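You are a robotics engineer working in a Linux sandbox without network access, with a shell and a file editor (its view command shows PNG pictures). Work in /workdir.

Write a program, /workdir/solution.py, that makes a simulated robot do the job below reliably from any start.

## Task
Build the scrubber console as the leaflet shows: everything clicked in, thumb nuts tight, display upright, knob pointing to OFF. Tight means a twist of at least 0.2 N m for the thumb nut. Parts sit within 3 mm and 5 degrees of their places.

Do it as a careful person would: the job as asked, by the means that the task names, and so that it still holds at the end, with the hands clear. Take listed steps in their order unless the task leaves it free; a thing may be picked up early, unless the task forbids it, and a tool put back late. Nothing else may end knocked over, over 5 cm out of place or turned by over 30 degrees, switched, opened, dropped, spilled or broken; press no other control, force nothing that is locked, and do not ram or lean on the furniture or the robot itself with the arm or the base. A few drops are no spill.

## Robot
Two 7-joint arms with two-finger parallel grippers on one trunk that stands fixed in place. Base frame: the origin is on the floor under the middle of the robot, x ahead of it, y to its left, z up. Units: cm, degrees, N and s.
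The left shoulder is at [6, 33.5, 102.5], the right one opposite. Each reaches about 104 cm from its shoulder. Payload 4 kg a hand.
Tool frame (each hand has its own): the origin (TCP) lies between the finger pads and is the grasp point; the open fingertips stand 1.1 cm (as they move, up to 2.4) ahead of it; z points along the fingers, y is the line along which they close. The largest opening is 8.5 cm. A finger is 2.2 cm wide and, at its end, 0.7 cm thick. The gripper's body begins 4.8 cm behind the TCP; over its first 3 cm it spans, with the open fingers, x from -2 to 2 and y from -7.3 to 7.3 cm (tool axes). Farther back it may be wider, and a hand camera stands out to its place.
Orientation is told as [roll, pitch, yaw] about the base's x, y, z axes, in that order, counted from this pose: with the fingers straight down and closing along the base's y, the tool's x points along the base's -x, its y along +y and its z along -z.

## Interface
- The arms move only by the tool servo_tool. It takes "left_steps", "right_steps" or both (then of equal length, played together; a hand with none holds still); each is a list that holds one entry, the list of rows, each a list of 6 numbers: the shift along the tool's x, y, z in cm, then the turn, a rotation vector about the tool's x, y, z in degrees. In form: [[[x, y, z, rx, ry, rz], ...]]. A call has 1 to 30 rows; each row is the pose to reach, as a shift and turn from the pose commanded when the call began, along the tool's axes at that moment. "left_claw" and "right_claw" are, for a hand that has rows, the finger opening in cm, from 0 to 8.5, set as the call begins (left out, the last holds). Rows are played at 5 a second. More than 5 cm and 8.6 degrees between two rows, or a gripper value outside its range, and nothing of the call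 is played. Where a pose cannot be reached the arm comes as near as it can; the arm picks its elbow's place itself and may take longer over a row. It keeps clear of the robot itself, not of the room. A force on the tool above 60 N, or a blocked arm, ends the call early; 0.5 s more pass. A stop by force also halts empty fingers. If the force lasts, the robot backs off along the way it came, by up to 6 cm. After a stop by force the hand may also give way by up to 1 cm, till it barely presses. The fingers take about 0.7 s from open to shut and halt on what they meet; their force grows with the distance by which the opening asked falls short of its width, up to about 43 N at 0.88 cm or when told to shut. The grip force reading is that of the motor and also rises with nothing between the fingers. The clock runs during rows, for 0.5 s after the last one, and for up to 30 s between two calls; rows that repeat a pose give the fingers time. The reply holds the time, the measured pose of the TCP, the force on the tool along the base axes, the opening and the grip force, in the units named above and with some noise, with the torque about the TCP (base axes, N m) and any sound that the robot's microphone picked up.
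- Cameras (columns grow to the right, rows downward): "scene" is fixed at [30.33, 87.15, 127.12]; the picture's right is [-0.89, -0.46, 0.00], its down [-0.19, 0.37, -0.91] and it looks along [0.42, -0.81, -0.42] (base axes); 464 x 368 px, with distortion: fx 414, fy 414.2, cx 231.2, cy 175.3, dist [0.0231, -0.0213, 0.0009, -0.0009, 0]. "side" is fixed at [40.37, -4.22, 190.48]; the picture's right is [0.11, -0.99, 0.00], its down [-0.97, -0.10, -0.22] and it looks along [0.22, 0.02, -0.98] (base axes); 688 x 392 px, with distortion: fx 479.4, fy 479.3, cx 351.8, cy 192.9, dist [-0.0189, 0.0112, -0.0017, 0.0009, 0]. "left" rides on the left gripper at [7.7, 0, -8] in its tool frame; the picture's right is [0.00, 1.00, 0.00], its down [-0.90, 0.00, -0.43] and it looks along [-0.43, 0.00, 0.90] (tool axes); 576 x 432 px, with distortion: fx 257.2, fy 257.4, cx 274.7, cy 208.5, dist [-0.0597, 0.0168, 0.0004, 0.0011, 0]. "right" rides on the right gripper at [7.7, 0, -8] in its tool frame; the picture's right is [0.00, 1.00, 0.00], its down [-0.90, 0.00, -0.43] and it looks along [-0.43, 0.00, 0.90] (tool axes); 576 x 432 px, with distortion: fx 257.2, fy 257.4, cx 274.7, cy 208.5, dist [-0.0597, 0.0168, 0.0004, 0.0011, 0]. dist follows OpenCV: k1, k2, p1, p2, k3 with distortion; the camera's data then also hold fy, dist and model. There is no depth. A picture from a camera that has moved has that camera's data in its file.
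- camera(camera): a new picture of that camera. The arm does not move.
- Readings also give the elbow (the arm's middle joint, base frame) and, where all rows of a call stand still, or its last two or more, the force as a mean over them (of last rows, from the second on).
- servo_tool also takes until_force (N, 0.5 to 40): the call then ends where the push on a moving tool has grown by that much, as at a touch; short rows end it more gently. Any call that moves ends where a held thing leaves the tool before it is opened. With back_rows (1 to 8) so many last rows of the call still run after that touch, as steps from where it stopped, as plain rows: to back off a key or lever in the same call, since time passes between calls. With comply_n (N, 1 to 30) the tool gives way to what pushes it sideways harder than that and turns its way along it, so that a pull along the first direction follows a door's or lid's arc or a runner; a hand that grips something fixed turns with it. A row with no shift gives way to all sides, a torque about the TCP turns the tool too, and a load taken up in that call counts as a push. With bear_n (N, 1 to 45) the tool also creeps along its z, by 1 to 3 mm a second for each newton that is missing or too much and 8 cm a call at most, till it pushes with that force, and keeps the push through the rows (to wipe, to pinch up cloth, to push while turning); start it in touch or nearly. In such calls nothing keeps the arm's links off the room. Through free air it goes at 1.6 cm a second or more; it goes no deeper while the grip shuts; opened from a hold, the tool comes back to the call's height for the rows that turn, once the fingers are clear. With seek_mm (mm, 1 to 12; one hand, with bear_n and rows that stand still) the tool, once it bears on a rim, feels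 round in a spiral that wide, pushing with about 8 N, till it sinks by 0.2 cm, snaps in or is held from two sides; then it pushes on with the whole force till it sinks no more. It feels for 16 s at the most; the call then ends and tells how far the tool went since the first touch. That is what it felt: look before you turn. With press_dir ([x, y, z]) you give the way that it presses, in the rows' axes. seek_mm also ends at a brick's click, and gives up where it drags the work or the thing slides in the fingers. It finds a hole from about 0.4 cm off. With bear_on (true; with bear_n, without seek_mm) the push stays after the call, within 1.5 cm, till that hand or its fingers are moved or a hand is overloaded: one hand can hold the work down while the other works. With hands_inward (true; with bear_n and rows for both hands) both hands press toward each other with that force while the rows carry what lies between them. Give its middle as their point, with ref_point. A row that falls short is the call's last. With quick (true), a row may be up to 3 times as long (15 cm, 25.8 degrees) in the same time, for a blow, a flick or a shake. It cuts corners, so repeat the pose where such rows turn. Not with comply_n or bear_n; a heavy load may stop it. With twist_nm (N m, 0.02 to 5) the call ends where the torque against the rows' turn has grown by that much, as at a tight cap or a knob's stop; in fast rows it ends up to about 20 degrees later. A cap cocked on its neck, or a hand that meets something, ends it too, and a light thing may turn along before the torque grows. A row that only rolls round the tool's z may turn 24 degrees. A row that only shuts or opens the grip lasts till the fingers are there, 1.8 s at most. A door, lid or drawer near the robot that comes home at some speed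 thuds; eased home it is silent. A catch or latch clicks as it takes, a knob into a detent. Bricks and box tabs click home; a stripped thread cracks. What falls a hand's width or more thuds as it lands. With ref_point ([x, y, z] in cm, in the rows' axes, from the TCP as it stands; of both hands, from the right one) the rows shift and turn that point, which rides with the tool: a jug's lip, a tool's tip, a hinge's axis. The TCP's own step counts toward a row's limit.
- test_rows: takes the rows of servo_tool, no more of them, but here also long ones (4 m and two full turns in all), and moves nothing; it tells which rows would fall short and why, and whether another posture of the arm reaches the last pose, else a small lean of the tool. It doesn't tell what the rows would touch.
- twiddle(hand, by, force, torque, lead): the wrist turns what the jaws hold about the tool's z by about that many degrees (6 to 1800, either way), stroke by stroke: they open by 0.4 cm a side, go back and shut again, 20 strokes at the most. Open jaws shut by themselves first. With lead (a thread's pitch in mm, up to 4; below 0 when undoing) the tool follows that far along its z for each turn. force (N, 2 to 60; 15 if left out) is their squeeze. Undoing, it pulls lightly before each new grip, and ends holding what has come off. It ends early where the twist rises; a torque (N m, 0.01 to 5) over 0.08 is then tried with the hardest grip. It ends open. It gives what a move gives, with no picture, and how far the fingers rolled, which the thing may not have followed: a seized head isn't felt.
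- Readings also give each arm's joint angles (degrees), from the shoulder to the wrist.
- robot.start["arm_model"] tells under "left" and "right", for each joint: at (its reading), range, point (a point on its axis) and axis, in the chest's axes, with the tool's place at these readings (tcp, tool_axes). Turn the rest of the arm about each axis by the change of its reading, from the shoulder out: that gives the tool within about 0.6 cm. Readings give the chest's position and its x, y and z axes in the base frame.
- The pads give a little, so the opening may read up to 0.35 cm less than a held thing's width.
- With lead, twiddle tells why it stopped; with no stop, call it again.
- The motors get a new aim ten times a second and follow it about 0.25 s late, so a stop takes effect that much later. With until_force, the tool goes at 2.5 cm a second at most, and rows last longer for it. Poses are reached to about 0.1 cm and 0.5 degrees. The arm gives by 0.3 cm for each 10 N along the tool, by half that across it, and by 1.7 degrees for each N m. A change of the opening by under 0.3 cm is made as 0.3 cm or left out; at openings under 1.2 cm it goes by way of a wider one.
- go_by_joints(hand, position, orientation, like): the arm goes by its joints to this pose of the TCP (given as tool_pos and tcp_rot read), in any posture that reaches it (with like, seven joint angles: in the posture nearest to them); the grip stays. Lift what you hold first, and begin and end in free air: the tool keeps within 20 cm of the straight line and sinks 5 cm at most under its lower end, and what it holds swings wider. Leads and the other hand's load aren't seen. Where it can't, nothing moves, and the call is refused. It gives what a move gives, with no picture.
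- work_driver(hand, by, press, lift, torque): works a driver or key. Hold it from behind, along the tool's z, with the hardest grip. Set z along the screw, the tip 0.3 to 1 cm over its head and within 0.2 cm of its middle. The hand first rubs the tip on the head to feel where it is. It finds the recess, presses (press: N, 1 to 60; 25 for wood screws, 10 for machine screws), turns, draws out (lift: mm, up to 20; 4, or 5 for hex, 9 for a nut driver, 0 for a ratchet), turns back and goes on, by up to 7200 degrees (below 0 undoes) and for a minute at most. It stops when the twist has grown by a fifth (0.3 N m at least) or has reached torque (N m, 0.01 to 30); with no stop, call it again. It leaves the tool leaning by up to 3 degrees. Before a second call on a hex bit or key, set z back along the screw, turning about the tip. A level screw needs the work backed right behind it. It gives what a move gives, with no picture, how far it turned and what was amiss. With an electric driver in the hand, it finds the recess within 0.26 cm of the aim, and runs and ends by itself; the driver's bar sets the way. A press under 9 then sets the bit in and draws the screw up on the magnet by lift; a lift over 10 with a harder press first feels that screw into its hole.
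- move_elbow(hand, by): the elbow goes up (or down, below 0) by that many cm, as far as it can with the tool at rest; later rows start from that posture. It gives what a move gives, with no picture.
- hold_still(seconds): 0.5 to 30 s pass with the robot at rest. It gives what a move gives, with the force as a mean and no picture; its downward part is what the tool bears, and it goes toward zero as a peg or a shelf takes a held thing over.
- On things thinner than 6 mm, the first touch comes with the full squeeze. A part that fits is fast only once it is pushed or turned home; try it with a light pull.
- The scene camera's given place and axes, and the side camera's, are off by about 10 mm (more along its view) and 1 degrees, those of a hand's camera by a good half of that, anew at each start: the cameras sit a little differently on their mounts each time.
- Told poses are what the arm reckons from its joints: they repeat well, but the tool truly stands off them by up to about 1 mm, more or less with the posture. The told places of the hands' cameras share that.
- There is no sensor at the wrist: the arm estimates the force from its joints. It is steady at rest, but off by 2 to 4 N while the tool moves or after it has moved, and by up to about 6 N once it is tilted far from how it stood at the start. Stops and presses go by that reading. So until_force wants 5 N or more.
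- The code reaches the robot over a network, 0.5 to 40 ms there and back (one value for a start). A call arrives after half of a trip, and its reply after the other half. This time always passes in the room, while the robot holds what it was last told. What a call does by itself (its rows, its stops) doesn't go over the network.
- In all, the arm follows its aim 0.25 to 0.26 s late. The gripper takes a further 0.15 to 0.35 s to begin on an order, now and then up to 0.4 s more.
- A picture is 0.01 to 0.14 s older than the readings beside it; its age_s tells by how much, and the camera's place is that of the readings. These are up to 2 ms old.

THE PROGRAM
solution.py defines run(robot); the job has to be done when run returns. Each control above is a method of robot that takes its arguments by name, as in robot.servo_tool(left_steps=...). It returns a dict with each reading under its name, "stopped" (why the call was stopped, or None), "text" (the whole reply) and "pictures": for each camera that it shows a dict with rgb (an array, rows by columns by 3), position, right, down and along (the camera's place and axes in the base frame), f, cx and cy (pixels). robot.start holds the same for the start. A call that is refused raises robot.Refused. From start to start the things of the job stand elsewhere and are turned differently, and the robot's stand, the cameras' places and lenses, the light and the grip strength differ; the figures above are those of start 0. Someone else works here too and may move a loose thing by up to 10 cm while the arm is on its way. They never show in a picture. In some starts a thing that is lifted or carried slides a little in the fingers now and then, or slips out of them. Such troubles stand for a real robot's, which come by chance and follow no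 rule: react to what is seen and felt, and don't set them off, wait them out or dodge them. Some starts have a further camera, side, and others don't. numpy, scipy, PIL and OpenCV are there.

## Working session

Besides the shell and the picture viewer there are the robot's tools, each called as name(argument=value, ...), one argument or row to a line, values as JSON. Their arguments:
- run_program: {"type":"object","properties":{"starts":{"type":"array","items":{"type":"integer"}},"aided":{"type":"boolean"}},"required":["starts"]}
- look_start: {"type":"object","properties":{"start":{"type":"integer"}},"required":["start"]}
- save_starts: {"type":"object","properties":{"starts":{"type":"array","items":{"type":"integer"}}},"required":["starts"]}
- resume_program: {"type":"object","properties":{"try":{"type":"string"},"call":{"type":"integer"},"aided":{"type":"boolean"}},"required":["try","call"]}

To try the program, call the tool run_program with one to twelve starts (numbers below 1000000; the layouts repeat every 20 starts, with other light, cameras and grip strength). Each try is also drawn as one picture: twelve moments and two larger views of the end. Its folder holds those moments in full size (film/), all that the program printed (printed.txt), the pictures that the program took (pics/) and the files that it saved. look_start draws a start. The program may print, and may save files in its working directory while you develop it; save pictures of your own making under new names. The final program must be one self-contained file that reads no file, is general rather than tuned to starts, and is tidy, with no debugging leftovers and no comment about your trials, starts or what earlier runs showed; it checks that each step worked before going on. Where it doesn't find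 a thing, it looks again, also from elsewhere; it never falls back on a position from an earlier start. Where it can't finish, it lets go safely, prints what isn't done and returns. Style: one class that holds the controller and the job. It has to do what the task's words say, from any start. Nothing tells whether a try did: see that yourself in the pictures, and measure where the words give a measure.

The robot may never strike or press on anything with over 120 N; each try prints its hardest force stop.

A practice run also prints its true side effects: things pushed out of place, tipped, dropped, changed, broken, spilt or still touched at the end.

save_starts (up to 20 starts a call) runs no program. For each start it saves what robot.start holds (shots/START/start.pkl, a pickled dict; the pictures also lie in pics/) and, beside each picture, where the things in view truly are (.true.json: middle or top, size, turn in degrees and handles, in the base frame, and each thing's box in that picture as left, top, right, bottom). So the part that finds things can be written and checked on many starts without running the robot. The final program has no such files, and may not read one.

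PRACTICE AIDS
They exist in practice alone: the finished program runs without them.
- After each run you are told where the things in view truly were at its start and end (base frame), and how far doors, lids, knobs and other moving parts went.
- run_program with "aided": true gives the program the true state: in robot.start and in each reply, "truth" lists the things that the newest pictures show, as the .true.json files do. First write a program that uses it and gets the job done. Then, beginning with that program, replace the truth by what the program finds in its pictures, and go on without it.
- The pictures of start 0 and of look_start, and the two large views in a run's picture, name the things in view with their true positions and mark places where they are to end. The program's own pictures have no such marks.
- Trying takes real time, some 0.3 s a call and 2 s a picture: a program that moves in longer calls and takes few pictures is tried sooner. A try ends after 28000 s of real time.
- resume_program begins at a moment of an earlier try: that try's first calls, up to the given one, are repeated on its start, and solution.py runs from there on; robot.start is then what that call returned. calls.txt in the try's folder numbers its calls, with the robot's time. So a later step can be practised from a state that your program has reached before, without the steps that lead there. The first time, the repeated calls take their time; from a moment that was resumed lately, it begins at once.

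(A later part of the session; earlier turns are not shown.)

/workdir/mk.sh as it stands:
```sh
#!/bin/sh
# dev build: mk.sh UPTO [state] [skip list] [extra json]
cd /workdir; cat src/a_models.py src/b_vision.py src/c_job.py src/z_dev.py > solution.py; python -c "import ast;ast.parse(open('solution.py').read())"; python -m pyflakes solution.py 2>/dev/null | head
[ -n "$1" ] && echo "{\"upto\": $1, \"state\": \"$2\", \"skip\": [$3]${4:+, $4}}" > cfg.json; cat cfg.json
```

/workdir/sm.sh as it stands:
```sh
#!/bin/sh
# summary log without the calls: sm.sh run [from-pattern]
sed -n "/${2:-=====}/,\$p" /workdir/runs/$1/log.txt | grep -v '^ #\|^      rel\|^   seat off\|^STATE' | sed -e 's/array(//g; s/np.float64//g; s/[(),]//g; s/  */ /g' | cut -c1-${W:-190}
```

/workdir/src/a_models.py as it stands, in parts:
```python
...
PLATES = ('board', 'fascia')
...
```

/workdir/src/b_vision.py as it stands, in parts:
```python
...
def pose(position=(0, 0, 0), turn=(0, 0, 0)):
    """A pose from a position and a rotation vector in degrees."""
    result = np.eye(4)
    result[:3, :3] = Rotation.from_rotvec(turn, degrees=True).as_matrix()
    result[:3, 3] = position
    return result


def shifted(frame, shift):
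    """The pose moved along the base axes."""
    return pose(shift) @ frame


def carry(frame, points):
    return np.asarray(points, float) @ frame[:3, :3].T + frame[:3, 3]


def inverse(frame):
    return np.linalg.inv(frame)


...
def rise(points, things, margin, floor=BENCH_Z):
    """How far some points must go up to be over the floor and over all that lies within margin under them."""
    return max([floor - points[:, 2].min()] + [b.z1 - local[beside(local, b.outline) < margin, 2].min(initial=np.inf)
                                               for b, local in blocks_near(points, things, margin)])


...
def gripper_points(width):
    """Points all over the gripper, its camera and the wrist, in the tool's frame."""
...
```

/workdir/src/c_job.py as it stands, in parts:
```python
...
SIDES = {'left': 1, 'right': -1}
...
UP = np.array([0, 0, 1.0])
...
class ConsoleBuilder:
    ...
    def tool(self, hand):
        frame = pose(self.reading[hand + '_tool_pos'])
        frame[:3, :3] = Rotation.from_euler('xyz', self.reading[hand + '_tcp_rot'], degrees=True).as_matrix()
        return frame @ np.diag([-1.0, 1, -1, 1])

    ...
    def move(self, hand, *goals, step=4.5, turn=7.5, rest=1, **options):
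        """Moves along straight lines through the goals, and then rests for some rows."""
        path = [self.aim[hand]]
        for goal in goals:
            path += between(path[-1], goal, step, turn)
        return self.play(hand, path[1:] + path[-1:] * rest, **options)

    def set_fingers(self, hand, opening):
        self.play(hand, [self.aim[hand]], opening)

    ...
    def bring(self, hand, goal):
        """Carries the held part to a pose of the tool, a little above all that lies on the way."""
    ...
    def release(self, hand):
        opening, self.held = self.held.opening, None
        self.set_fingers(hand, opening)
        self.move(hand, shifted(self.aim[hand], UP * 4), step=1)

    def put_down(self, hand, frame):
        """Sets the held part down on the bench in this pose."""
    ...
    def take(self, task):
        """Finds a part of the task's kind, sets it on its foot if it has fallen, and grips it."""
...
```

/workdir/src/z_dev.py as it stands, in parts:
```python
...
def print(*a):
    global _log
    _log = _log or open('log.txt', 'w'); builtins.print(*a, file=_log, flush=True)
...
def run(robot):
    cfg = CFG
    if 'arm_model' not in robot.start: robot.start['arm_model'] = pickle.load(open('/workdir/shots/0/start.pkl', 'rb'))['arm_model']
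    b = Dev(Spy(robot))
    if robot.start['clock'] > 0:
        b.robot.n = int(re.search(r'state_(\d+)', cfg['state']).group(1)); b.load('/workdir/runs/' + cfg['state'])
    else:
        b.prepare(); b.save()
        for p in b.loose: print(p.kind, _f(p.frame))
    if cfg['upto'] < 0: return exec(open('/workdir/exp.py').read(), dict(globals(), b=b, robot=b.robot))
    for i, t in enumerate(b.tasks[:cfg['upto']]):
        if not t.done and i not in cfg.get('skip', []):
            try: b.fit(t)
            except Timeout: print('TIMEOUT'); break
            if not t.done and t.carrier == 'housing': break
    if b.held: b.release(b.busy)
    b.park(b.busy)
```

resume_program(
  try="030_start43",
  call=108,
  aided=true,
)

```text
start 43: the program ran to its end; ended at 378 s after 68 calls; force stops 0; side effects: none; picture: runs/039_start43/film.png
truly, at the start (base frame, cm): relay board middle [82.8, -29.7, 75.2], turned -79.0 degrees; console fascia middle [80.9, 33.8, 75.0], turned -103.0 degrees; plug-in relay middle [60.2, 11.2, 75.3], turned -96.0 degrees; plug-in relay middle [62.0, 18.6, 75.3], turned -96.0 degrees; cartridge fuse middle [63.1, 30.7, 75.2], turned -100.0 degrees; cartridge fuse middle [65.5, 44.5, 75.2], turned -122.0 degrees; cartridge fuse middle [55.6, 26.9, 75.2], turned -55.0 degrees; thumb nut middle [65.7, -22.2, 74.7], turned -56.0 degrees; thumb nut middle [67.0, -30.0, 74.7], turned -68.0 degrees; push button middle [54.2, -21.8, 75.2], turned -68.0 degrees; push button middle [53.4, -14.6, 75.2], turned -84.0 degrees; push button middle [60.6, -35.6, 75.2], turned -121.0 degrees; signal lens middle [60.0, -17.0, 75.3], turned -64.0 degrees; signal lens middle [52.7, -2.9, 75.3], turned -87.0 degrees; stop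 button middle [70.4, -42.4, 76.0], turned -109.0 degrees; hour display middle [60.2, -0.4, 75.0], turned -92.0 degrees
truly, at the end (base frame, cm): relay board middle [76.0, 0.0, 77.1], turned -90.0 degrees; console fascia middle [80.9, 33.8, 75.0], turned -103.0 degrees; plug-in relay middle [78.0, 5.4, 77.7], turned -90.0 degrees; plug-in relay middle [62.0, 18.6, 75.3], turned -96.0 degrees; cartridge fuse middle [63.1, 30.7, 75.2], turned -100.0 degrees; cartridge fuse middle [65.5, 44.5, 75.2], turned -122.0 degrees; cartridge fuse middle [55.6, 26.9, 75.2], turned -55.0 degrees; thumb nut middle [65.7, -22.2, 74.7], turned -56.0 degrees; thumb nut middle [67.0, -30.0, 74.7], turned -68.0 degrees; push button middle [54.2, -21.8, 75.2], turned -68.0 degrees; push button middle [53.4, -14.6, 75.2], turned -84.0 degrees; push button middle [60.6, -35.6, 75.2], turned -121.0 degrees; signal lens middle [60.0, -17.0, 75.3], turned -64.0 degrees; signal lens middle [52.7, -2.9, 75.3], turned -87.0 degrees; stop button middle [70.4, -42.4, 76.0], turned -109.0 degrees; hour display middle [60.2, -0.4, 75.0], turned -92.0 degrees
```

```bash
cd /workdir && W=150 ./sm.sh 039_start43 | head -30
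```

```text
===== relay
study relay [70.18 10.31 77.67] -> 'fallen' [70.22 10.35 77.77] 'yaw 10 lean 180' fit [0.81] true [[70.3 10.6 76.6] 105.0 90]
rescue relay no options
DRAG relay left [70.79 10.03 81.68] head -30 tilt 10 way [ 2.2 -0.01 0. ]
SHORT [-0.17 -0.03 0.46] [-0.12 -0.4 0.2 ]
study relay [71.32 10.35 77.77] -> 'fallen' [72.42 10.37 76.66] 'yaw -90 lean 90' fit [0.79] true [[72.6 10.5 76.6] -88.0 90]
rescue relay left [72.18 9.71 79.69] head 70 tilt 0->0 w 2.60/4.10 pc 3.4 cost 25.4 3.8s
setdown [56.23 37.72 75.4 ] yaw -170.0 lean 89.8 head -10
study relay [56. 39. 75.41] -> 'fallen' [56.41 39.01 75.4 ] 'yaw 0 lean 90' fit [0.77] true [[56.5 39.1 75.4] -175.0 90]
rescue relay left [57.26 39.01 76.94] head 0 tilt -30->60 w 2.80/4.20 pc 0.0 cost 1.0 2.4s
setdown [56. 48. 74.] yaw 70.0 lean 0.1 head 70
study relay [56. 48. 75.3] -> 'standing' [55.99 47.88 75.3 ] 'yaw 70 lean 0' fit [0.9] true [[56.1 48.0 75.3] -110.0 0]
plan relay standing [55.99 47.88 74. ] yaw -110.0 lean 0.0 left head -20 tilt 16 room 1.00 0.3s
close relay [55.96 47.94 74. ] yaw -110.1 lean 0.0 true [[56.1 48.0 75.3] -110.0 0]
sight relay mid [55.95 47.95 75.29] yaw -110.1 lean 0.1 moved [-0.01 0. -0.01] share 0.37 true [[56.1 48.1 75.3] -110.0 0] 
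sight relay mid [78.03 5.42 80.06] yaw -90.2 lean 0.1 moved [-0.05 0. -0.01] share 0.75 true [[78.2 5.5 80.1] -90.0 0] 
sight relay mid [78.1 5.42 78.86] yaw -90.2 lean 0.1 moved [ 0.15 -0. 0. ] share 0.41 true [[78.2 5.4 78.9] -90.0 0] 
```

```bash
cd /workdir && cat > exp.py <<'E'
b.tasks[6].frame = b.tasks[6].seat; b.loose = [p for p in b.loose if p.frame[0, 3] < 88 or p.kind in PLATES]
t = b.tasks[11]
hand = b.take(t)
side = SIDES[hand]
b.bring(hand, pose((58, 52 * side, 80), (0, 0, -90)) @ inverse(b.held.hold))
f = pose((52.5, 52 * side, 76.5), (0, 0, -90)) @ pose(turn=(-45, 0, 0))
goal = f @ inverse(b.held.hold)
goal = shifted(goal, UP * (rise(carry(goal, np.r_[gripper_points(5), carry(b.held.hold, t.shape.hull)]), [], 0) + 0.5))
goal = shifted(goal, (6, 0, 0))
print('goal', goal)
b.move(hand, shifted(goal, UP * 4), goal, step=1.5)
b.lost_at = (b.tool(hand) @ b.held.hold)[:3, 3]; b.held.opening = 7.0; b.release(hand); b.upset = True
b.tried = []
hand = b.take(t)
b.put_down(hand, b.held.origin)
E
./mk.sh -1 030_start43/state_108.pkl "" '"tighten":0,"cap":500'
```

```text
{"upto": -1, "state": "030_start43/state_108.pkl", "skip": [], "tighten":0,"cap":500}
```

resume_program(
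  try="030_start43",
  call=108,
  aided=true,
)

```text
start 43: the program ran to its end; ended at 298 s after 30 calls; force stops 0; side effects: none; picture: runs/040_start43/film.png
truly, at the start (base frame, cm): relay board middle [82.8, -29.7, 75.2], turned -79.0 degrees; console fascia middle [80.9, 33.8, 75.0], turned -103.0 degrees; plug-in relay middle [60.2, 11.2, 75.3], turned -96.0 degrees; plug-in relay middle [62.0, 18.6, 75.3], turned -96.0 degrees; cartridge fuse middle [63.1, 30.7, 75.2], turned -100.0 degrees; cartridge fuse middle [65.5, 44.5, 75.2], turned -122.0 degrees; cartridge fuse middle [55.6, 26.9, 75.2], turned -55.0 degrees; thumb nut middle [65.7, -22.2, 74.7], turned -56.0 degrees; thumb nut middle [67.0, -30.0, 74.7], turned -68.0 degrees; push button middle [54.2, -21.8, 75.2], turned -68.0 degrees; push button middle [53.4, -14.6, 75.2], turned -84.0 degrees; push button middle [60.6, -35.6, 75.2], turned -121.0 degrees; signal lens middle [60.0, -17.0, 75.3], turned -64.0 degrees; signal lens middle [52.7, -2.9, 75.3], turned -87.0 degrees; stop button middle [70.4, -42.4, 76.0], turned -109.0 degrees; hour display middle [60.2, -0.4, 75.0], turned -92.0 degrees
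truly, at the end (base frame, cm): relay board middle [76.0, -0.1, 77.1], turned -90.0 degrees; console fascia middle [80.9, 33.8, 75.0], turned -103.0 degrees; plug-in relay middle [70.3, 10.6, 76.6], turned 105.0 degrees; plug-in relay middle [62.0, 18.6, 75.3], turned -96.0 degrees; cartridge fuse middle [63.1, 30.7, 75.2], turned -100.0 degrees; cartridge fuse middle [65.5, 44.5, 75.2], turned -122.0 degrees; cartridge fuse middle [55.6, 26.9, 75.2], turned -55.0 degrees; thumb nut middle [65.7, -22.2, 74.7], turned -56.0 degrees; thumb nut middle [67.0, -30.0, 74.7], turned -68.0 degrees; push button middle [54.2, -21.8, 75.2], turned -68.0 degrees; push button middle [53.4, -14.6, 75.2], turned -84.0 degrees; push button middle [60.6, -35.6, 75.2], turned -121.0 degrees; signal lens middle [60.0, -17.0, 75.3], turned -64.0 degrees; signal lens middle [52.7, -2.9, 75.3], turned -87.0 degrees; stop button middle [70.4, -42.4, 76.0], turned -109.0 degrees; hour display middle [58.9, 52.7, 75.0], turned -93.0 degrees
```

```bash
cd /workdir && W=170 ./sm.sh 040_start43 plan | head -30
```

```text
plan display standing [60.27 -0.19 74. ] yaw -90.0 lean 0.0 left head -90 tilt 40 room 1.00 0.2s
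close display [60.16 -0.29 74. ] yaw -92.3 lean 0.0 true [[60.2 -0.4 75.0] -92.0 0]
sight display mid [60.15 -0.27 75. ] yaw -92.3 lean 0.1 moved [-0.01 0.01 -0. ] share 0.91 true [[60.3 -0.4 75.0] -92.0 0] 
goal [[ 0.45 -0.71 -0.54 61.14]
 [-0.77 0. -0.64 52.62]
 [ 0.46 0.71 -0.54 78.45]
 [ 0. 0. 0. 1. ]]
suspects display [[58.86 52.68 75.2 ]] true [[58.9 52.8 75.0] -93.0 0] 0.3s
study display [58.86 52.68 75.2 ] -> 'standing' [58.87 52.67 75. ] 'yaw -90 lean 0' fit [0.67] true [[58.9 52.8 75.0] -93.0 0]
plan display standing [58.87 52.67 74. ] yaw -90.0 lean 0.0 left head -90 tilt 40 room 1.00 0.2s
close display [58.84 52.84 74. ] yaw -92.9 lean 0.0 true [[58.9 52.8 75.0] -93.0 0]
sight display mid [58.81 52.89 74.99] yaw -92.9 lean 0.1 moved [-0.04 0.05 -0.01] share 0.91 true [[58.9 52.8 75.0] -93.0 0] 
```

```bash
cd /workdir && sed -i 's/turn=(-45, 0, 0)/turn=(-66, 0, 0)/; s/b.held.opening = 7.0/b.held.opening = 4.6/' exp.py && python - <<'E'
import re
s=open('/workdir/exp.py').read()
s=s.replace("b.lost_at = (b.tool(hand) @ b.held.hold)[:3, 3]; b.held.opening = 4.6; b.release(hand); b.upset = True",
"b.lost_at = (b.tool(hand) @ b.held.hold)[:3, 3]; b.held = None; b.set_fingers(hand, 4.4); b.move(hand, b.aim[hand] @ pose((0, 0, -4)), step=0.5); b.upset = True")
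open('/workdir/exp.py','w').write(s)
E
```

```text
(no output)
```

resume_program(
  try="030_start43",
  call=108,
  aided=true,
)

```text
start 43: the program ran to its end; ended at 405 s after 79 calls; force stops 0; side effects: none; picture: runs/041_start43/film.png
truly, at the start (base frame, cm): relay board middle [82.8, -29.7, 75.2], turned -79.0 degrees; console fascia middle [80.9, 33.8, 75.0], turned -103.0 degrees; plug-in relay middle [60.2, 11.2, 75.3], turned -96.0 degrees; plug-in relay middle [62.0, 18.6, 75.3], turned -96.0 degrees; cartridge fuse middle [63.1, 30.7, 75.2], turned -100.0 degrees; cartridge fuse middle [65.5, 44.5, 75.2], turned -122.0 degrees; cartridge fuse middle [55.6, 26.9, 75.2], turned -55.0 degrees; thumb nut middle [65.7, -22.2, 74.7], turned -56.0 degrees; thumb nut middle [67.0, -30.0, 74.7], turned -68.0 degrees; push button middle [54.2, -21.8, 75.2], turned -68.0 degrees; push button middle [53.4, -14.6, 75.2], turned -84.0 degrees; push button middle [60.6, -35.6, 75.2], turned -121.0 degrees; signal lens middle [60.0, -17.0, 75.3], turned -64.0 degrees; signal lens middle [52.7, -2.9, 75.3], turned -87.0 degrees; stop button middle [70.4, -42.4, 76.0], turned -109.0 degrees; hour display middle [60.2, -0.4, 75.0], turned -92.0 degrees
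truly, at the end (base frame, cm): relay board middle [76.0, -0.1, 77.1], turned -90.0 degrees; console fascia middle [80.9, 33.8, 75.0], turned -103.0 degrees; plug-in relay middle [70.3, 10.6, 76.6], turned 105.0 degrees; plug-in relay middle [62.0, 18.6, 75.3], turned -96.0 degrees; cartridge fuse middle [63.1, 30.7, 75.2], turned -100.0 degrees; cartridge fuse middle [65.5, 44.5, 75.2], turned -122.0 degrees; cartridge fuse middle [55.6, 26.9, 75.2], turned -55.0 degrees; thumb nut middle [65.7, -22.2, 74.7], turned -56.0 degrees; thumb nut middle [67.0, -30.0, 74.7], turned -68.0 degrees; push button middle [54.2, -21.8, 75.2], turned -68.0 degrees; push button middle [53.4, -14.6, 75.2], turned -84.0 degrees; push button middle [60.6, -35.6, 75.2], turned -121.0 degrees; signal lens middle [60.0, -17.0, 75.3], turned -64.0 degrees; signal lens middle [52.7, -2.9, 75.3], turned -87.0 degrees; stop button middle [70.4, -42.4, 76.0], turned -109.0 degrees; hour display middle [60.2, 52.0, 75.0], turned -93.0 degrees
```

```bash
cd /workdir && W=170 ./sm.sh 041_start43 goal | head -30
```

```text
goal [[ 0.59 -0.4 -0.7 61.89]
 [-0.77 0. -0.64 52.69]
 [ 0.26 0.92 -0.31 79.37]
 [ 0. 0. 0. 1. ]]
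suspects display [[60.41 51.91 75.2 ]] true [[60.8 52.1 75.5] -93.0 68] 0.4s
study display [60.41 51.91 75.2 ] -> 'fallen' [60.22 51.88 75.7 ] 'yaw 90 lean 90' fit [0.63] true [[60.8 52.1 75.5] -93.0 68]
suspects display [] true [[60.8 52.1 75.5] -93.0 68] 0.4s
suspects display [] true [[60.8 52.1 75.5] -93.0 68] 0.4s
suspects display [[60.44 52.14 75.2 ]] true [[60.8 52.1 75.5] -93.0 68] 0.6s
suspects display [] true [[60.8 52.1 75.5] -93.0 68] 0.7s
suspects display [] true [[60.8 52.1 75.5] -93.0 68] 0.4s
suspects display [] true [[60.8 52.1 75.5] -93.0 68] 0.3s
suspects display [] true [[60.8 52.1 75.5] -93.0 68] 0.3s
suspects display [] true [[60.8 52.1 75.5] -93.0 68] 0.4s
suspects display [] true [[60.8 52.1 75.5] -93.0 68] 0.1s
suspects display [] true [[60.8 52.1 75.5] -93.0 68] 0.1s
suspects display [] true [[60.8 52.1 75.5] -93.0 68] 0.4s
suspects display [] true [[60.8 52.1 75.5] -93.0 68] 0.4s
suspects display [[60.32 51.89 75.2 ]] true [[60.8 52.1 75.5] -93.0 68] 0.2s
suspects display [[60.61 52.02 75.2 ]] true [[60.8 52.1 75.5] -93.0 68] 0.3s
suspects display [[80.97 0.35 81.76]] true [[60.8 52.1 75.5] -93.0 68] 0.4s
study display [80.97 0.35 81.76] -> 'fallen' [79.94 0.02 80.42] 'yaw 90 lean 180' fit [0.08] true [[60.8 52.1 75.5] -93.0 68]
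DRAG display left [61.39 52.21 80.01] head 30 tilt 10 way [-2.5 0. -0. ]
study display [58.97 51.88 75.7 ] -> 'standing' [60.16 51.9 75. ] 'yaw -90 lean 0' fit [0.7] true [[60.2 52.1 75.0] -93.0 0]
plan display standing [60.16 51.9 74. ] yaw -90.0 lean 0.0 left head -90 tilt 40 room 1.00 0.3s
close display [60.09 52.08 74. ] yaw -92.9 lean 0.0 true [[60.2 52.1 75.0] -93.0 0]
sight display mid [60.04 52.12 74.99] yaw -92.8 lean 0.1 moved [-0.05 0.03 -0.01] share 0.87 true [[60.2 52.1 75.0] -93.0 0] 
```

```bash
cd /workdir && ./mk.sh 17 "" "" '"cap":2400' && cp -r src src_bak_1715
```

```text
{"upto": 17, "state": "", "skip": [], "cap":2400}
```

run_program(
  starts=[50,1051,1012,1015,1037,1044,1079,1028,1010,1097,1089,1060],
  aided=true,
)

```text
start 50: the program ran to its end; ended at 1069 s after 504 calls; force stops 0; side effects: none; picture: runs/042_start50/film.png
truly, at the start (base frame, cm): relay board middle [82.2, -34.4, 75.2], turned -73.0 degrees; console fascia middle [74.6, 34.8, 75.0], turned -81.0 degrees; plug-in relay middle [54.6, 8.2, 75.3], turned -86.0 degrees; plug-in relay middle [62.0, 10.8, 75.3], turned -113.0 degrees; cartridge fuse middle [54.6, 32.0, 75.2], turned -87.0 degrees; cartridge fuse middle [54.9, 39.1, 75.2], turned -123.0 degrees; cartridge fuse middle [58.0, 23.8, 75.2], turned -76.0 degrees; thumb nut middle [77.5, -20.2, 74.7], turned -67.0 degrees; thumb nut middle [65.8, -23.6, 74.7], turned -99.0 degrees; push button middle [55.3, -29.4, 75.2], turned -94.0 degrees; push button middle [59.9, -23.9, 75.2], turned -82.0 degrees; push button middle [58.3, -36.5, 75.2], turned -98.0 degrees; signal lens middle [58.9, -18.6, 75.3], turned -120.0 degrees; signal lens middle [59.1, -11.9, 75.3], turned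 -84.0 degrees; stop button middle [68.4, -36.8, 76.0], turned -97.0 degrees; hour display middle [60.1, -0.4, 75.0], turned -89.0 degrees
truly, at the end (base frame, cm): relay board middle [75.9, -0.1, 77.1], turned -90.0 degrees; console fascia middle [75.9, -0.1, 81.0], turned -90.0 degrees; plug-in relay middle [78.0, 5.3, 77.7], turned -90.0 degrees; plug-in relay middle [73.8, 5.3, 77.7], turned -90.0 degrees; cartridge fuse middle [79.0, -5.1, 77.6], turned -90.0 degrees; cartridge fuse middle [75.9, -5.1, 77.6], turned -90.0 degrees; cartridge fuse middle [72.8, -5.1, 77.6], turned -90.0 degrees; thumb nut middle [76.8, 11.2, 81.3], turned -79.0 degrees; thumb nut middle [76.7, -11.4, 81.3], turned -122.0 degrees; push button middle [71.4, 9.1, 80.6], turned -54.0 degrees; push button middle [71.4, 4.5, 80.6], turned -62.0 degrees; push button middle [71.4, -4.7, 80.6], turned -78.0 degrees; signal lens middle [81.3, 7.9, 80.7], turned -100.0 degrees; signal lens middle [81.3, -8.1, 80.7], turned -83.0 degrees; stop button middle [75.1, -0.1, 81.8], turned -66.0 degrees; hour display middle [80.9, -0.1, 80.6], turned -90.0 degrees

start 1051: the program ran to its end; ended at 1165 s after 560 calls; force stops 0; side effects: none; picture: runs/042_start1051/film.png
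truly, at the start (base frame, cm): relay board middle [85.8, -29.0, 75.2], turned -81.0 degrees; console fascia middle [80.2, 35.8, 75.0], turned -111.0 degrees; plug-in relay middle [61.2, 8.8, 75.3], turned -106.0 degrees; plug-in relay middle [56.0, 14.1, 75.3], turned -71.0 degrees; cartridge fuse middle [56.3, 26.2, 75.2], turned -70.0 degrees; cartridge fuse middle [64.0, 33.9, 75.2], turned -80.0 degrees; cartridge fuse middle [64.4, 20.9, 75.2], turned -89.0 degrees; thumb nut middle [74.4, -22.3, 74.7], turned -67.0 degrees; thumb nut middle [69.8, -29.3, 74.7], turned -115.0 degrees; push button middle [53.7, -25.8, 75.2], turned -89.0 degrees; push button middle [54.9, -17.3, 75.2], turned -52.0 degrees; push button middle [73.9, -41.5, 75.2], turned -55.0 degrees; signal lens middle [67.2, -22.3, 75.3], turned -74.0 degrees; signal lens middle [61.1, -17.4, 75.3], turned -60.0 degrees; stop button middle [74.7, -34.9, 76.0], turned -99.0 degrees; hour display middle [55.9, -3.2, 75.0], turned -93.0 degrees
truly, at the end (base frame, cm): relay board middle [75.9, -0.1, 77.1], turned -90.0 degrees; console fascia middle [75.9, 0.0, 81.0], turned -90.0 degrees; plug-in relay middle [73.8, 5.4, 77.7], turned -90.0 degrees; plug-in relay middle [78.0, 5.3, 77.7], turned -90.0 degrees; cartridge fuse middle [79.0, -5.1, 77.6], turned -90.0 degrees; cartridge fuse middle [75.9, -5.1, 77.6], turned -90.0 degrees; cartridge fuse middle [72.8, -5.0, 77.6], turned -90.0 degrees; thumb nut middle [76.7, -11.4, 81.3], turned -92.0 degrees; thumb nut middle [76.8, 11.2, 81.3], turned -149.0 degrees; push button middle [71.4, 9.2, 80.6], turned -59.0 degrees; push button middle [71.4, 4.6, 80.6], turned -43.0 degrees; push button middle [71.4, -4.6, 80.6], turned -25.0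 degrees; signal lens middle [81.3, 8.0, 80.7], turned -54.0 degrees; signal lens middle [81.3, -8.0, 80.7], turned -60.0 degrees; stop button middle [75.1, 0.0, 81.8], turned -69.0 degrees; hour display middle [80.9, 0.0, 80.6], turned -90.0 degrees

start 1012: the program ran to its end; ended at 1083 s after 522 calls; force stops 0; side effects: none; picture: runs/042_start1012/film.png
truly, at the start (base frame, cm): relay board middle [89.2, -32.7, 75.2], turned -83.0 degrees; console fascia middle [79.4, 35.2, 75.0], turned -107.0 degrees; plug-in relay middle [56.5, 12.1, 75.3], turned -92.0 degrees; plug-in relay middle [59.3, 18.8, 75.3], turned -105.0 degrees; cartridge fuse middle [57.8, 31.9, 75.2], turned -63.0 degrees; cartridge fuse middle [63.4, 36.3, 75.2], turned -76.0 degrees; cartridge fuse middle [65.6, 25.3, 75.2], turned -90.0 degrees; thumb nut middle [76.6, -19.9, 74.7], turned -87.0 degrees; thumb nut middle [75.3, -28.6, 74.7], turned -118.0 degrees; push button middle [58.0, -31.1, 75.2], turned -66.0 degrees; push button middle [67.5, -22.3, 75.2], turned -100.0 degrees; push button middle [68.8, -28.7, 75.2], turned -72.0 degrees; signal lens middle [56.1, -18.0, 75.3], turned -108.0 degrees; signal lens middle [62.1, -10.5, 75.3], turned -109.0 degrees; stop button middle [70.0, -41.6, 76.0], turned -80.0 degrees; hour display middle [59.6, 0.2, 75.0], turned -53.0 degrees
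truly, at the end (base frame, cm): relay board middle [75.9, 0.0, 77.1], turned -90.0 degrees; console fascia middle [76.0, -0.1, 81.0], turned -90.0 degrees; plug-in relay middle [78.0, 5.4, 77.7], turned -91.0 degrees; plug-in relay middle [73.8, 5.4, 77.7], turned -90.0 degrees; cartridge fuse middle [79.0, -5.0, 77.6], turned -90.0 degrees; cartridge fuse middle [75.9, -5.0, 77.6], turned -90.0 degrees; cartridge fuse middle [72.8, -5.0, 77.6], turned -90.0 degrees; thumb nut middle [76.7, -11.3, 81.3], turned -101.0 degrees; thumb nut middle [76.8, 11.3, 81.3], turned -120.0 degrees; push button middle [71.4, 9.1, 80.6], turned -25.0 degrees; push button middle [71.4, 4.5, 80.6], turned -80.0 degrees; push button middle [71.5, -4.7, 80.6], turned -53.0 degrees; signal lens middle [81.3, 7.9, 80.7], turned -77.0 degrees; signal lens middle [81.4, -8.1, 80.7], turned -108.0 degrees; stop button middle [75.2, -0.1, 81.8], turned -40.0 degrees; hour display middle [81.0, -0.1, 80.6], turned -90.0 degrees

start 1015: the program ran to its end; ended at 1087 s after 530 calls; force stops 0; side effects: none; picture: runs/042_start1015/film.png
truly, at the start (base frame, cm): relay board middle [91.3, -30.8, 75.2], turned -68.0 degrees; console fascia middle [83.1, 33.2, 75.0], turned -93.0 degrees; plug-in relay middle [70.6, 22.5, 75.3], turned -77.0 degrees; plug-in relay middle [55.6, 18.0, 75.3], turned -117.0 degrees; cartridge fuse middle [70.2, 35.6, 75.2], turned -90.0 degrees; cartridge fuse middle [71.1, 43.3, 75.2], turned -57.0 degrees; cartridge fuse middle [61.2, 17.5, 75.2], turned -124.0 degrees; thumb nut middle [75.0, -20.5, 74.7], turned -115.0 degrees; thumb nut middle [76.9, -34.4, 74.7], turned -94.0 degrees; push button middle [66.1, -23.6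, 75.2], turned -91.0 degrees; push button middle [72.2, -28.3, 75.2], turned -129.0 degrees; push button middle [56.2, -33.8, 75.2], turned -86.0 degrees; signal lens middle [67.1, -19.0, 75.3], turned -81.0 degrees; signal lens middle [60.4, -16.3, 75.3], turned -100.0 degrees; stop button middle [66.3, -35.8, 76.0], turned -120.0 degrees; hour display middle [58.6, -1.3, 75.0], turned -90.0 degrees
truly, at the end (base frame, cm): relay board middle [75.9, 0.0, 77.1], turned -90.0 degrees; console fascia middle [76.0, 0.1, 81.0], turned -90.0 degrees; plug-in relay middle [73.8, 5.4, 77.7], turned -90.0 degrees; plug-in relay middle [78.0, 5.4, 77.7], turned -90.0 degrees; cartridge fuse middle [79.0, -5.0, 77.6], turned -90.0 degrees; cartridge fuse middle [75.9, -5.0, 77.6], turned -90.0 degrees; cartridge fuse middle [72.8, -5.0, 77.6], turned -90.0 degrees; thumb nut middle [76.7, -11.3, 81.3], turned -138.0 degrees; thumb nut middle [76.8, 11.3, 81.3], turned -90.0 degrees; push button middle [71.5, 9.3, 80.6], turned -61.0 degrees; push button middle [71.5, 4.7, 80.6], turned -99.0 degrees; push button middle [71.5, -4.5, 80.6], turned -66.0 degrees; signal lens middle [81.4, 8.1, 80.7], turned -79.0 degrees; signal lens middle [81.4, -7.9, 80.7], turned -101.0 degrees; stop button middle [75.2, 0.1, 81.8], turned -90.0 degrees; hour display middle [81.0, 0.1, 80.6], turned -90.0 degrees

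start 1037: the program ran to its end; ended at 1139 s after 555 calls; force stops 0; side effects: none; picture: runs/042_start1037/film.png
truly, at the start (base frame, cm): relay board middle [79.2, -27.5, 75.2], turned -83.0 degrees; console fascia middle [78.0, 36.2, 75.0], turned -72.0 degrees; plug-in relay middle [55.9, 8.7, 75.3], turned -67.0 degrees; plug-in relay middle [62.0, 14.8, 75.3], turned -99.0 degrees; cartridge fuse middle [59.6, 32.8, 75.2], turned -58.0 degrees; cartridge fuse middle [55.2, 36.1, 75.2], turned -76.0 degrees; cartridge fuse middle [56.5, 26.7, 75.2], turned -83.0 degrees; thumb nut middle [64.4, -18.8, 74.7], turned -123.0 degrees; thumb nut middle [68.6, -26.7, 74.7], turned -118.0 degrees; push button middle [54.1, -24.1, 75.2], turned -91.0 degrees; push button middle [61.3, -28.6, 75.2], turned -89.0 degrees; push button middle [65.7, -39.7, 75.2], turned -54.0 degrees; signal lens middle [53.8, -7.9, 75.3], turned -75.0 degrees; signal lens middle [61.2, -3.0, 75.3], turned -85.0 degrees; stop button middle [81.0, -41.6, 76.0], turned -77.0 degrees; hour display middle [56.6, -0.2, 75.0], turned -93.0 degrees
truly, at the end (base frame, cm): relay board middle [75.9, 0.0, 77.1], turned -90.0 degrees; console fascia middle [75.9, 0.0, 81.0], turned -90.0 degrees; plug-in relay middle [73.8, 5.4, 77.7], turned -90.0 degrees; plug-in relay middle [78.0, 5.4, 77.7], turned -90.0 degrees; cartridge fuse middle [79.0, -5.0, 77.6], turned -90.0 degrees; cartridge fuse middle [75.9, -5.0, 77.6], turned -90.0 degrees; cartridge fuse middle [72.8, -5.0, 77.6], turned -90.0 degrees; thumb nut middle [76.8, -11.3, 81.3], turned -150.0 degrees; thumb nut middle [76.8, 11.3, 81.3], turned -130.0 degrees; push button middle [71.5,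 9.3, 80.6], turned -61.0 degrees; push button middle [71.5, 4.7, 80.6], turned -69.0 degrees; push button middle [71.4, -4.5, 80.6], turned -23.0 degrees; signal lens middle [81.4, 8.0, 80.7], turned -35.0 degrees; signal lens middle [81.3, -8.0, 80.7], turned -95.0 degrees; stop button middle [75.1, 0.0, 81.8], turned -37.0 degrees; hour display middle [80.9, 0.0, 80.6], turned -90.0 degrees

start 1044: the program ran to its end; ended at 1050 s after 499 calls; force stops 0; side effects: none; picture: runs/042_start1044/film.png
truly, at the start (base frame, cm): relay board middle [84.0, -29.9, 75.2], turned -75.0 degrees; console fascia middle [75.3, 36.1, 75.0], turned -92.0 degrees; plug-in relay middle [59.0, 12.3, 75.3], turned -106.0 degrees; plug-in relay middle [57.9, 18.2, 75.3], turned -105.0 degrees; cartridge fuse middle [56.0, 27.4, 75.2], turned -103.0 degrees; cartridge fuse middle [55.4, 31.5, 75.2], turned -49.0 degrees; cartridge fuse middle [60.2, 30.8, 75.2], turned -93.0 degrees; thumb nut middle [66.0, -19.1, 74.7], turned -58.0 degrees; thumb nut middle [67.7, -27.8, 74.7], turned -82.0 degrees; push button middle [60.9, -30.8, 75.2], turned -96.0 degrees; push button middle [63.1, -25.0, 75.2], turned -92.0 degrees; push button middle [71.2, -33.6, 75.2], turned -100.0 degrees; signal lens middle [55.0, -15.5, 75.3], turned -117.0 degrees; signal lens middle [56.5, -4.4, 75.3], turned -89.0 degrees; stop button middle [68.5, -41.6, 76.0], turned -78.0 degrees; hour display middle [57.3, 3.4, 75.0], turned -58.0 degrees
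truly, at the end (base frame, cm): relay board middle [75.9, -0.1, 77.1], turned -90.0 degrees; console fascia middle [75.9, -0.1, 81.0], turned -90.0 degrees; plug-in relay middle [73.8, 5.3, 77.7], turned -90.0 degrees; plug-in relay middle [78.0, 5.3, 77.7], turned -90.0 degrees; cartridge fuse middle [75.9, -5.1, 77.6], turned -90.0 degrees; cartridge fuse middle [72.8, -5.1, 77.6], turned -90.0 degrees; thumb nut middle [76.8, 11.2, 81.3], turned -95.0 degrees; thumb nut middle [76.7, -11.4, 81.3], turned -104.0 degrees; push button middle [71.4, 9.1, 80.6], turned -56.0 degrees; push button middle [71.4, 4.5, 80.6], turned -72.0 degrees; push button middle [71.4, -4.7, 80.6], turned -81.0 degrees; signal lens middle [81.3, 7.9, 80.7], turned -98.0 degrees; signal lens middle [81.3, -8.1, 80.7], turned -100.0 degrees; stop button middle [75.1, -0.1, 81.8], turned -38.0 degrees; hour display middle [80.9, -0.1, 80.6], turned -90.0 degrees; water knob middle [71.4, -9.3, 81.7], turned -90.0 degrees

start 1079: the program ran to its end; ended at 1112 s after 546 calls; force stops 0; side effects: none; picture: runs/042_start1079/film.png
truly, at the start (base frame, cm): relay board middle [81.9, -34.6, 75.2], turned -119.0 degrees; console fascia middle [79.4, 36.4, 75.0], turned -92.0 degrees; plug-in relay middle [58.0, 11.1, 75.3], turned -44.0 degrees; plug-in relay middle [64.4, 26.7, 75.3], turned -102.0 degrees; cartridge fuse middle [64.0, 32.4, 75.2], turned -86.0 degrees; cartridge fuse middle [62.9, 37.6, 75.2], turned -85.0 degrees; cartridge fuse middle [57.0, 21.3, 75.2], turned -128.0 degrees; thumb nut middle [71.2, -19.3, 74.7], turned -118.0 degrees; thumb nut middle [66.0, -28.9, 74.7], turned -100.0 degrees; push button middle [53.9, -19.7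, 75.2], turned -93.0 degrees; push button middle [55.5, -14.8, 75.2], turned -100.0 degrees; push button middle [58.4, -29.0, 75.2], turned -107.0 degrees; signal lens middle [62.5, -16.2, 75.3], turned -112.0 degrees; signal lens middle [63.1, -11.7, 75.3], turned -78.0 degrees; stop button middle [65.4, -37.2, 76.0], turned -93.0 degrees; hour display middle [56.1, 0.0, 75.0], turned -71.0 degrees
truly, at the end (base frame, cm): relay board middle [75.9, 0.0, 77.1], turned -90.0 degrees; console fascia middle [75.9, 0.0, 81.0], turned -90.0 degrees; plug-in relay middle [78.0, 5.4, 77.7], turned -90.0 degrees; plug-in relay middle [73.8, 5.4, 77.7], turned -91.0 degrees; cartridge fuse middle [79.0, -5.0, 77.6], turned -90.0 degrees; cartridge fuse middle [75.9, -5.0, 77.6], turned -90.0 degrees; thumb nut middle [76.7, -11.3, 81.3], turned -147.0 degrees; thumb nut middle [76.8, 11.3, 81.3], turned -92.0 degrees; push button middle [71.5, 9.2, 80.6], turned -73.0 degrees; push button middle [71.5, 4.6, 80.6], turned -90.0 degrees; push button middle [71.4, -4.6, 80.6], turned -85.0 degrees; signal lens middle [81.4, 8.0, 80.7], turned -92.0 degrees; signal lens middle [81.3, -8.0, 80.7], turned -88.0 degrees; stop button middle [75.1, 0.0, 81.8], turned -64.0 degrees; hour display middle [80.9, 0.0, 80.6], turned -90.0 degrees; water knob middle [71.4, -9.2, 81.7], turned -90.0 degrees

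start 1028: the program ran to its end; ended at 1232 s after 590 calls; force stops 0; side effects: none; picture: runs/042_start1028/film.png
truly, at the start (base frame, cm): relay board middle [81.3, -31.8, 75.2], turned -104.0 degrees; console fascia middle [79.1, 34.5, 75.0], turned -71.0 degrees; plug-in relay middle [59.9, 13.4, 75.3], turned -85.0 degrees; plug-in relay middle [54.6, 14.7, 75.3], turned -86.0 degrees; cartridge fuse middle [59.9, 32.6, 75.2], turned -56.0 degrees; cartridge fuse middle [64.1, 29.2, 75.2], turned -106.0 degrees; cartridge fuse middle [64.2, 22.8, 75.2], turned -56.0 degrees; thumb nut middle [65.8, -19.9, 74.7], turned -98.0 degrees; thumb nut middle [65.5, -30.9, 74.7], turned -69.0 degrees; push button middle [54.8, -19.0, 75.2], turned -118.0 degrees; push button middle [60.3, -29.3, 75.2], turned -65.0 degrees; push button middle [58.6, -36.5, 75.2], turned -75.0 degrees; signal lens middle [70.2, -20.8, 75.3], turned -75.0 degrees; signal lens middle [57.0, -8.9, 75.3], turned -85.0 degrees; stop button middle [68.4, -39.8, 76.0], turned -63.0 degrees; hour display middle [59.8, 2.8, 75.0], turned -104.0 degrees
truly, at the end (base frame, cm): relay board middle [75.9, -0.1, 77.1], turned -90.0 degrees; console fascia middle [75.9, -0.1, 81.0], turned -90.0 degrees; plug-in relay middle [78.0, 5.3, 77.7], turned -90.0 degrees; plug-in relay middle [73.8, 5.3, 77.7], turned -90.0 degrees; cartridge fuse middle [79.0, -5.1, 77.6], turned -90.0 degrees; cartridge fuse middle [75.9, -5.1, 77.6], turned -90.0 degrees; cartridge fuse middle [72.8, -5.1, 77.6], turned -90.0 degrees; thumb nut middle [76.7, -11.4, 81.3], turned -125.0 degrees; thumb nut middle [76.8, 11.2, 81.3], turned -44.0 degrees; push button middle [71.4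, 9.1, 80.6], turned -88.0 degrees; push button middle [71.4, 4.5, 80.6], turned -35.0 degrees; push button middle [71.4, -4.7, 80.6], turned -55.0 degrees; signal lens middle [81.3, 7.9, 80.7], turned -46.0 degrees; signal lens middle [81.3, -8.1, 80.7], turned -95.0 degrees; stop button middle [75.1, -0.1, 81.8], turned -23.0 degrees; hour display middle [80.9, -0.1, 80.6], turned -90.0 degrees

start 1010: the program ran to its end; ended at 1162 s after 557 calls; force stops 0; side effects: none; picture: runs/042_start1010/film.png
truly, at the start (base frame, cm): relay board middle [82.2, -34.4, 75.2], turned -73.0 degrees; console fascia middle [74.6, 34.8, 75.0], turned -81.0 degrees; plug-in relay middle [54.6, 8.2, 75.3], turned -86.0 degrees; plug-in relay middle [62.0, 10.8, 75.3], turned -113.0 degrees; cartridge fuse middle [54.6, 32.0, 75.2], turned -87.0 degrees; cartridge fuse middle [54.9, 39.1, 75.2], turned -123.0 degrees; cartridge fuse middle [58.0, 23.8, 75.2], turned -76.0 degrees; thumb nut middle [77.5, -20.2, 74.7], turned -67.0 degrees; thumb nut middle [65.8, -23.6, 74.7], turned -99.0 degrees; push button middle [55.3, -29.4, 75.2], turned -94.0 degrees; push button middle [59.9, -23.9, 75.2], turned -82.0 degrees; push button middle [58.3, -36.5, 75.2], turned -98.0 degrees; signal lens middle [58.9, -18.6, 75.3], turned -120.0 degrees; signal lens middle [59.1, -11.9, 75.3], turned -84.0 degrees; stop button middle [68.4, -36.8, 76.0], turned -97.0 degrees; hour display middle [60.1, -0.4, 75.0], turned -89.0 degrees
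truly, at the end (base frame, cm): relay board middle [76.0, -0.1, 77.1], turned -90.0 degrees; console fascia middle [75.9, -0.1, 81.0], turned -90.0 degrees; plug-in relay middle [78.0, 5.3, 77.7], turned -90.0 degrees; plug-in relay middle [73.8, 5.3, 77.7], turned -90.0 degrees; cartridge fuse middle [79.1, -5.1, 77.6], turned -90.0 degrees; cartridge fuse middle [76.0, -5.1, 77.6], turned -90.0 degrees; cartridge fuse middle [72.9, -5.1, 77.6], turned -90.0 degrees; thumb nut middle [76.7, -11.4, 81.3], turned -87.0 degrees; thumb nut middle [76.8, 11.2, 81.3], turned 62.0 degrees; push button middle [71.4, 9.1, 80.6], turned -64.0 degrees; push button middle [71.4, 4.5, 80.6], turned -64.0 degrees; push button middle [71.4, -4.7, 80.6], turned -77.0 degrees; signal lens middle [81.3, 7.9, 80.7], turned -99.0 degrees; signal lens middle [81.4, -8.1, 80.7], turned -83.0 degrees; stop button middle [75.1, -0.1, 81.8], turned -66.0 degrees; hour display middle [80.9, -0.1, 80.6], turned -90.0 degrees

start 1097: the program ran to its end; ended at 1199 s after 592 calls; force stops 0; side effects: none; picture: runs/042_start1097/film.png
truly, at the start (base frame, cm): relay board middle [79.2, -27.5, 75.2], turned -83.0 degrees; console fascia middle [77.9, 36.3, 75.0], turned -72.0 degrees; plug-in relay middle [55.9, 8.7, 75.3], turned -67.0 degrees; plug-in relay middle [62.0, 14.8, 75.3], turned -99.0 degrees; cartridge fuse middle [59.6, 32.8, 75.2], turned -58.0 degrees; cartridge fuse middle [55.2, 36.1, 75.2], turned -76.0 degrees; cartridge fuse middle [56.5, 26.7, 75.2], turned -83.0 degrees; thumb nut middle [64.4, -18.8, 74.7], turned -123.0 degrees; thumb nut middle [68.6, -26.7, 74.7], turned -118.0 degrees; push button middle [54.1, -24.1,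 75.2], turned -91.0 degrees; push button middle [61.3, -28.6, 75.2], turned -89.0 degrees; push button middle [65.7, -39.7, 75.2], turned -54.0 degrees; signal lens middle [53.8, -7.9, 75.3], turned -75.0 degrees; signal lens middle [61.2, -2.9, 75.3], turned -85.0 degrees; stop button middle [81.1, -41.6, 76.0], turned -77.0 degrees; hour display middle [56.6, -0.2, 75.0], turned -93.0 degrees
truly, at the end (base frame, cm): relay board middle [75.9, 0.0, 77.1], turned -90.0 degrees; console fascia middle [75.9, -0.1, 81.0], turned -90.0 degrees; plug-in relay middle [78.0, 5.4, 77.7], turned -91.0 degrees; plug-in relay middle [73.8, 5.4, 77.7], turned -90.0 degrees; cartridge fuse middle [79.0, -5.0, 77.6], turned -90.0 degrees; cartridge fuse middle [75.9, -5.0, 77.6], turned -90.0 degrees; cartridge fuse middle [72.8, -5.0, 77.6], turned -90.0 degrees; thumb nut middle [76.7, -11.3, 81.3], turned -155.0 degrees; thumb nut middle [76.7, 11.3, 81.3], turned -130.0 degrees; push button middle [71.5, 9.2, 80.6], turned -61.0 degrees; push button middle [71.5, 4.6, 80.6], turned -69.0 degrees; push button middle [71.4, -4.6, 80.6], turned -24.0 degrees; signal lens middle [81.4, 7.9, 80.7], turned -35.0 degrees; signal lens middle [81.3, -8.1, 80.7], turned -96.0 degrees; stop button middle [75.1, -0.1, 81.8], turned -37.0 degrees; hour display middle [80.9, -0.1, 80.6], turned -90.0 degrees

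start 1089: the program ran to its end; ended at 1060 s after 509 calls; force stops 0; side effects: none; picture: runs/042_start1089/film.png
truly, at the start (base frame, cm): relay board middle [80.1, -31.9, 75.2], turned -114.0 degrees; console fascia middle [74.5, 31.3, 75.0], turned -83.0 degrees; plug-in relay middle [55.5, 10.9, 75.3], turned -49.0 degrees; plug-in relay middle [60.6, 20.9, 75.3], turned -91.0 degrees; cartridge fuse middle [53.2, 24.3, 75.2], turned -62.0 degrees; cartridge fuse middle [54.7, 36.6, 75.2], turned -74.0 degrees; cartridge fuse middle [58.3, 27.4, 75.2], turned -99.0 degrees; thumb nut middle [65.0, -26.0, 74.7], turned -104.0 degrees; thumb nut middle [67.3, -33.1, 74.7], turned -100.0 degrees; push button middle [55.1, -24.8, 75.2], turned -83.0 degrees; push button middle [53.6, -19.6, 75.2], turned -98.0 degrees; push button middle [60.4, -35.5, 75.2], turned -84.0 degrees; signal lens middle [69.2, -18.5, 75.3], turned -97.0 degrees; signal lens middle [61.7, -17.5, 75.3], turned -83.0 degrees; stop button middle [66.5, -42.4, 76.0], turned -103.0 degrees; hour display middle [60.1, -1.1, 75.0], turned -56.0 degrees
truly, at the end (base frame, cm): relay board middle [75.9, -0.1, 77.1], turned -90.0 degrees; console fascia middle [75.9, 0.0, 81.0], turned -90.0 degrees; plug-in relay middle [78.1, 5.3, 77.7], turned -90.0 degrees; plug-in relay middle [73.9, 5.4, 77.7], turned -90.0 degrees; cartridge fuse middle [79.0, -5.1, 77.6], turned -90.0 degrees; cartridge fuse middle [75.9, -5.1, 77.6], turned -90.0 degrees; cartridge fuse middle [72.8, -5.0, 77.6], turned -90.0 degrees; thumb nut middle [76.8, -11.3, 81.3], turned -127.0 degrees; thumb nut middle [76.8, 11.3, 81.3], turned -119.0 degrees; push button middle [71.4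, 9.2, 80.6], turned -43.0 degrees; push button middle [71.4, 4.6, 80.6], turned -88.0 degrees; push button middle [71.4, -4.6, 80.6], turned -64.0 degrees; signal lens middle [81.3, 8.0, 80.7], turned -76.0 degrees; signal lens middle [81.3, -8.0, 80.7], turned -83.0 degrees; stop button middle [75.1, 0.0, 81.8], turned -63.0 degrees; hour display middle [80.9, 0.0, 80.6], turned -90.0 degrees

start 1060: the program ran to its end; ended at 1030 s after 496 calls; force stops 0; side effects: none; picture: runs/042_start1060/film.png
truly, at the start (base frame, cm): relay board middle [84.4, -31.6, 75.2], turned -108.0 degrees; console fascia middle [77.4, 34.1, 75.0], turned -108.0 degrees; plug-in relay middle [58.2, 11.8, 75.3], turned -110.0 degrees; plug-in relay middle [62.4, 19.4, 75.3], turned -74.0 degrees; cartridge fuse middle [61.6, 34.6, 75.2], turned -82.0 degrees; cartridge fuse middle [56.6, 32.0, 75.2], turned -100.0 degrees; cartridge fuse middle [56.9, 23.7, 75.2], turned -105.0 degrees; thumb nut middle [67.5, -18.5, 74.7], turned -119.0 degrees; thumb nut middle [54.8, -24.8, 74.7], turned -101.0 degrees; push button middle [60.7, -29.9, 75.2], turned -128.0 degrees; push button middle [61.4, -23.1, 75.2], turned -99.0 degrees; push button middle [71.8, -38.3, 75.2], turned -51.0 degrees; signal lens middle [62.5, -16.1, 75.3], turned -98.0 degrees; signal lens middle [53.9, -7.2, 75.3], turned -64.0 degrees; stop button middle [70.8, -29.5, 76.0], turned -82.0 degrees; hour display middle [57.0, 1.8, 75.0], turned -76.0 degrees
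truly, at the end (base frame, cm): relay board middle [75.9, 0.0, 77.1], turned -90.0 degrees; console fascia middle [76.0, 0.0, 81.0], turned -90.0 degrees; plug-in relay middle [73.9, 5.4, 77.7], turned -90.0 degrees; plug-in relay middle [78.1, 5.4, 77.7], turned -90.0 degrees; cartridge fuse middle [79.0, -5.0, 77.6], turned -90.0 degrees; cartridge fuse middle [75.9, -5.0, 77.6], turned -90.0 degrees; cartridge fuse middle [72.8, -5.0, 77.6], turned -90.0 degrees; thumb nut middle [76.7, -11.3, 81.3], turned 159.0 degrees; thumb nut middle [76.8, 11.3, 81.3], turned -103.0 degrees; push button middle [71.5, 9.2, 80.6], turned -88.0 degrees; push button middle [71.5, 4.6, 80.6], turned -79.0 degrees; push button middle [71.5, -4.6, 80.6], turned -31.0 degrees; signal lens middle [81.4, 8.0, 80.7], turned -79.0 degrees; signal lens middle [81.4, -8.0, 80.7], turned -75.0 degrees; stop button middle [75.2, 0.0, 81.8], turned -52.0 degrees; hour display middle [81.0, 0.0, 80.6], turned -90.0 degrees
```

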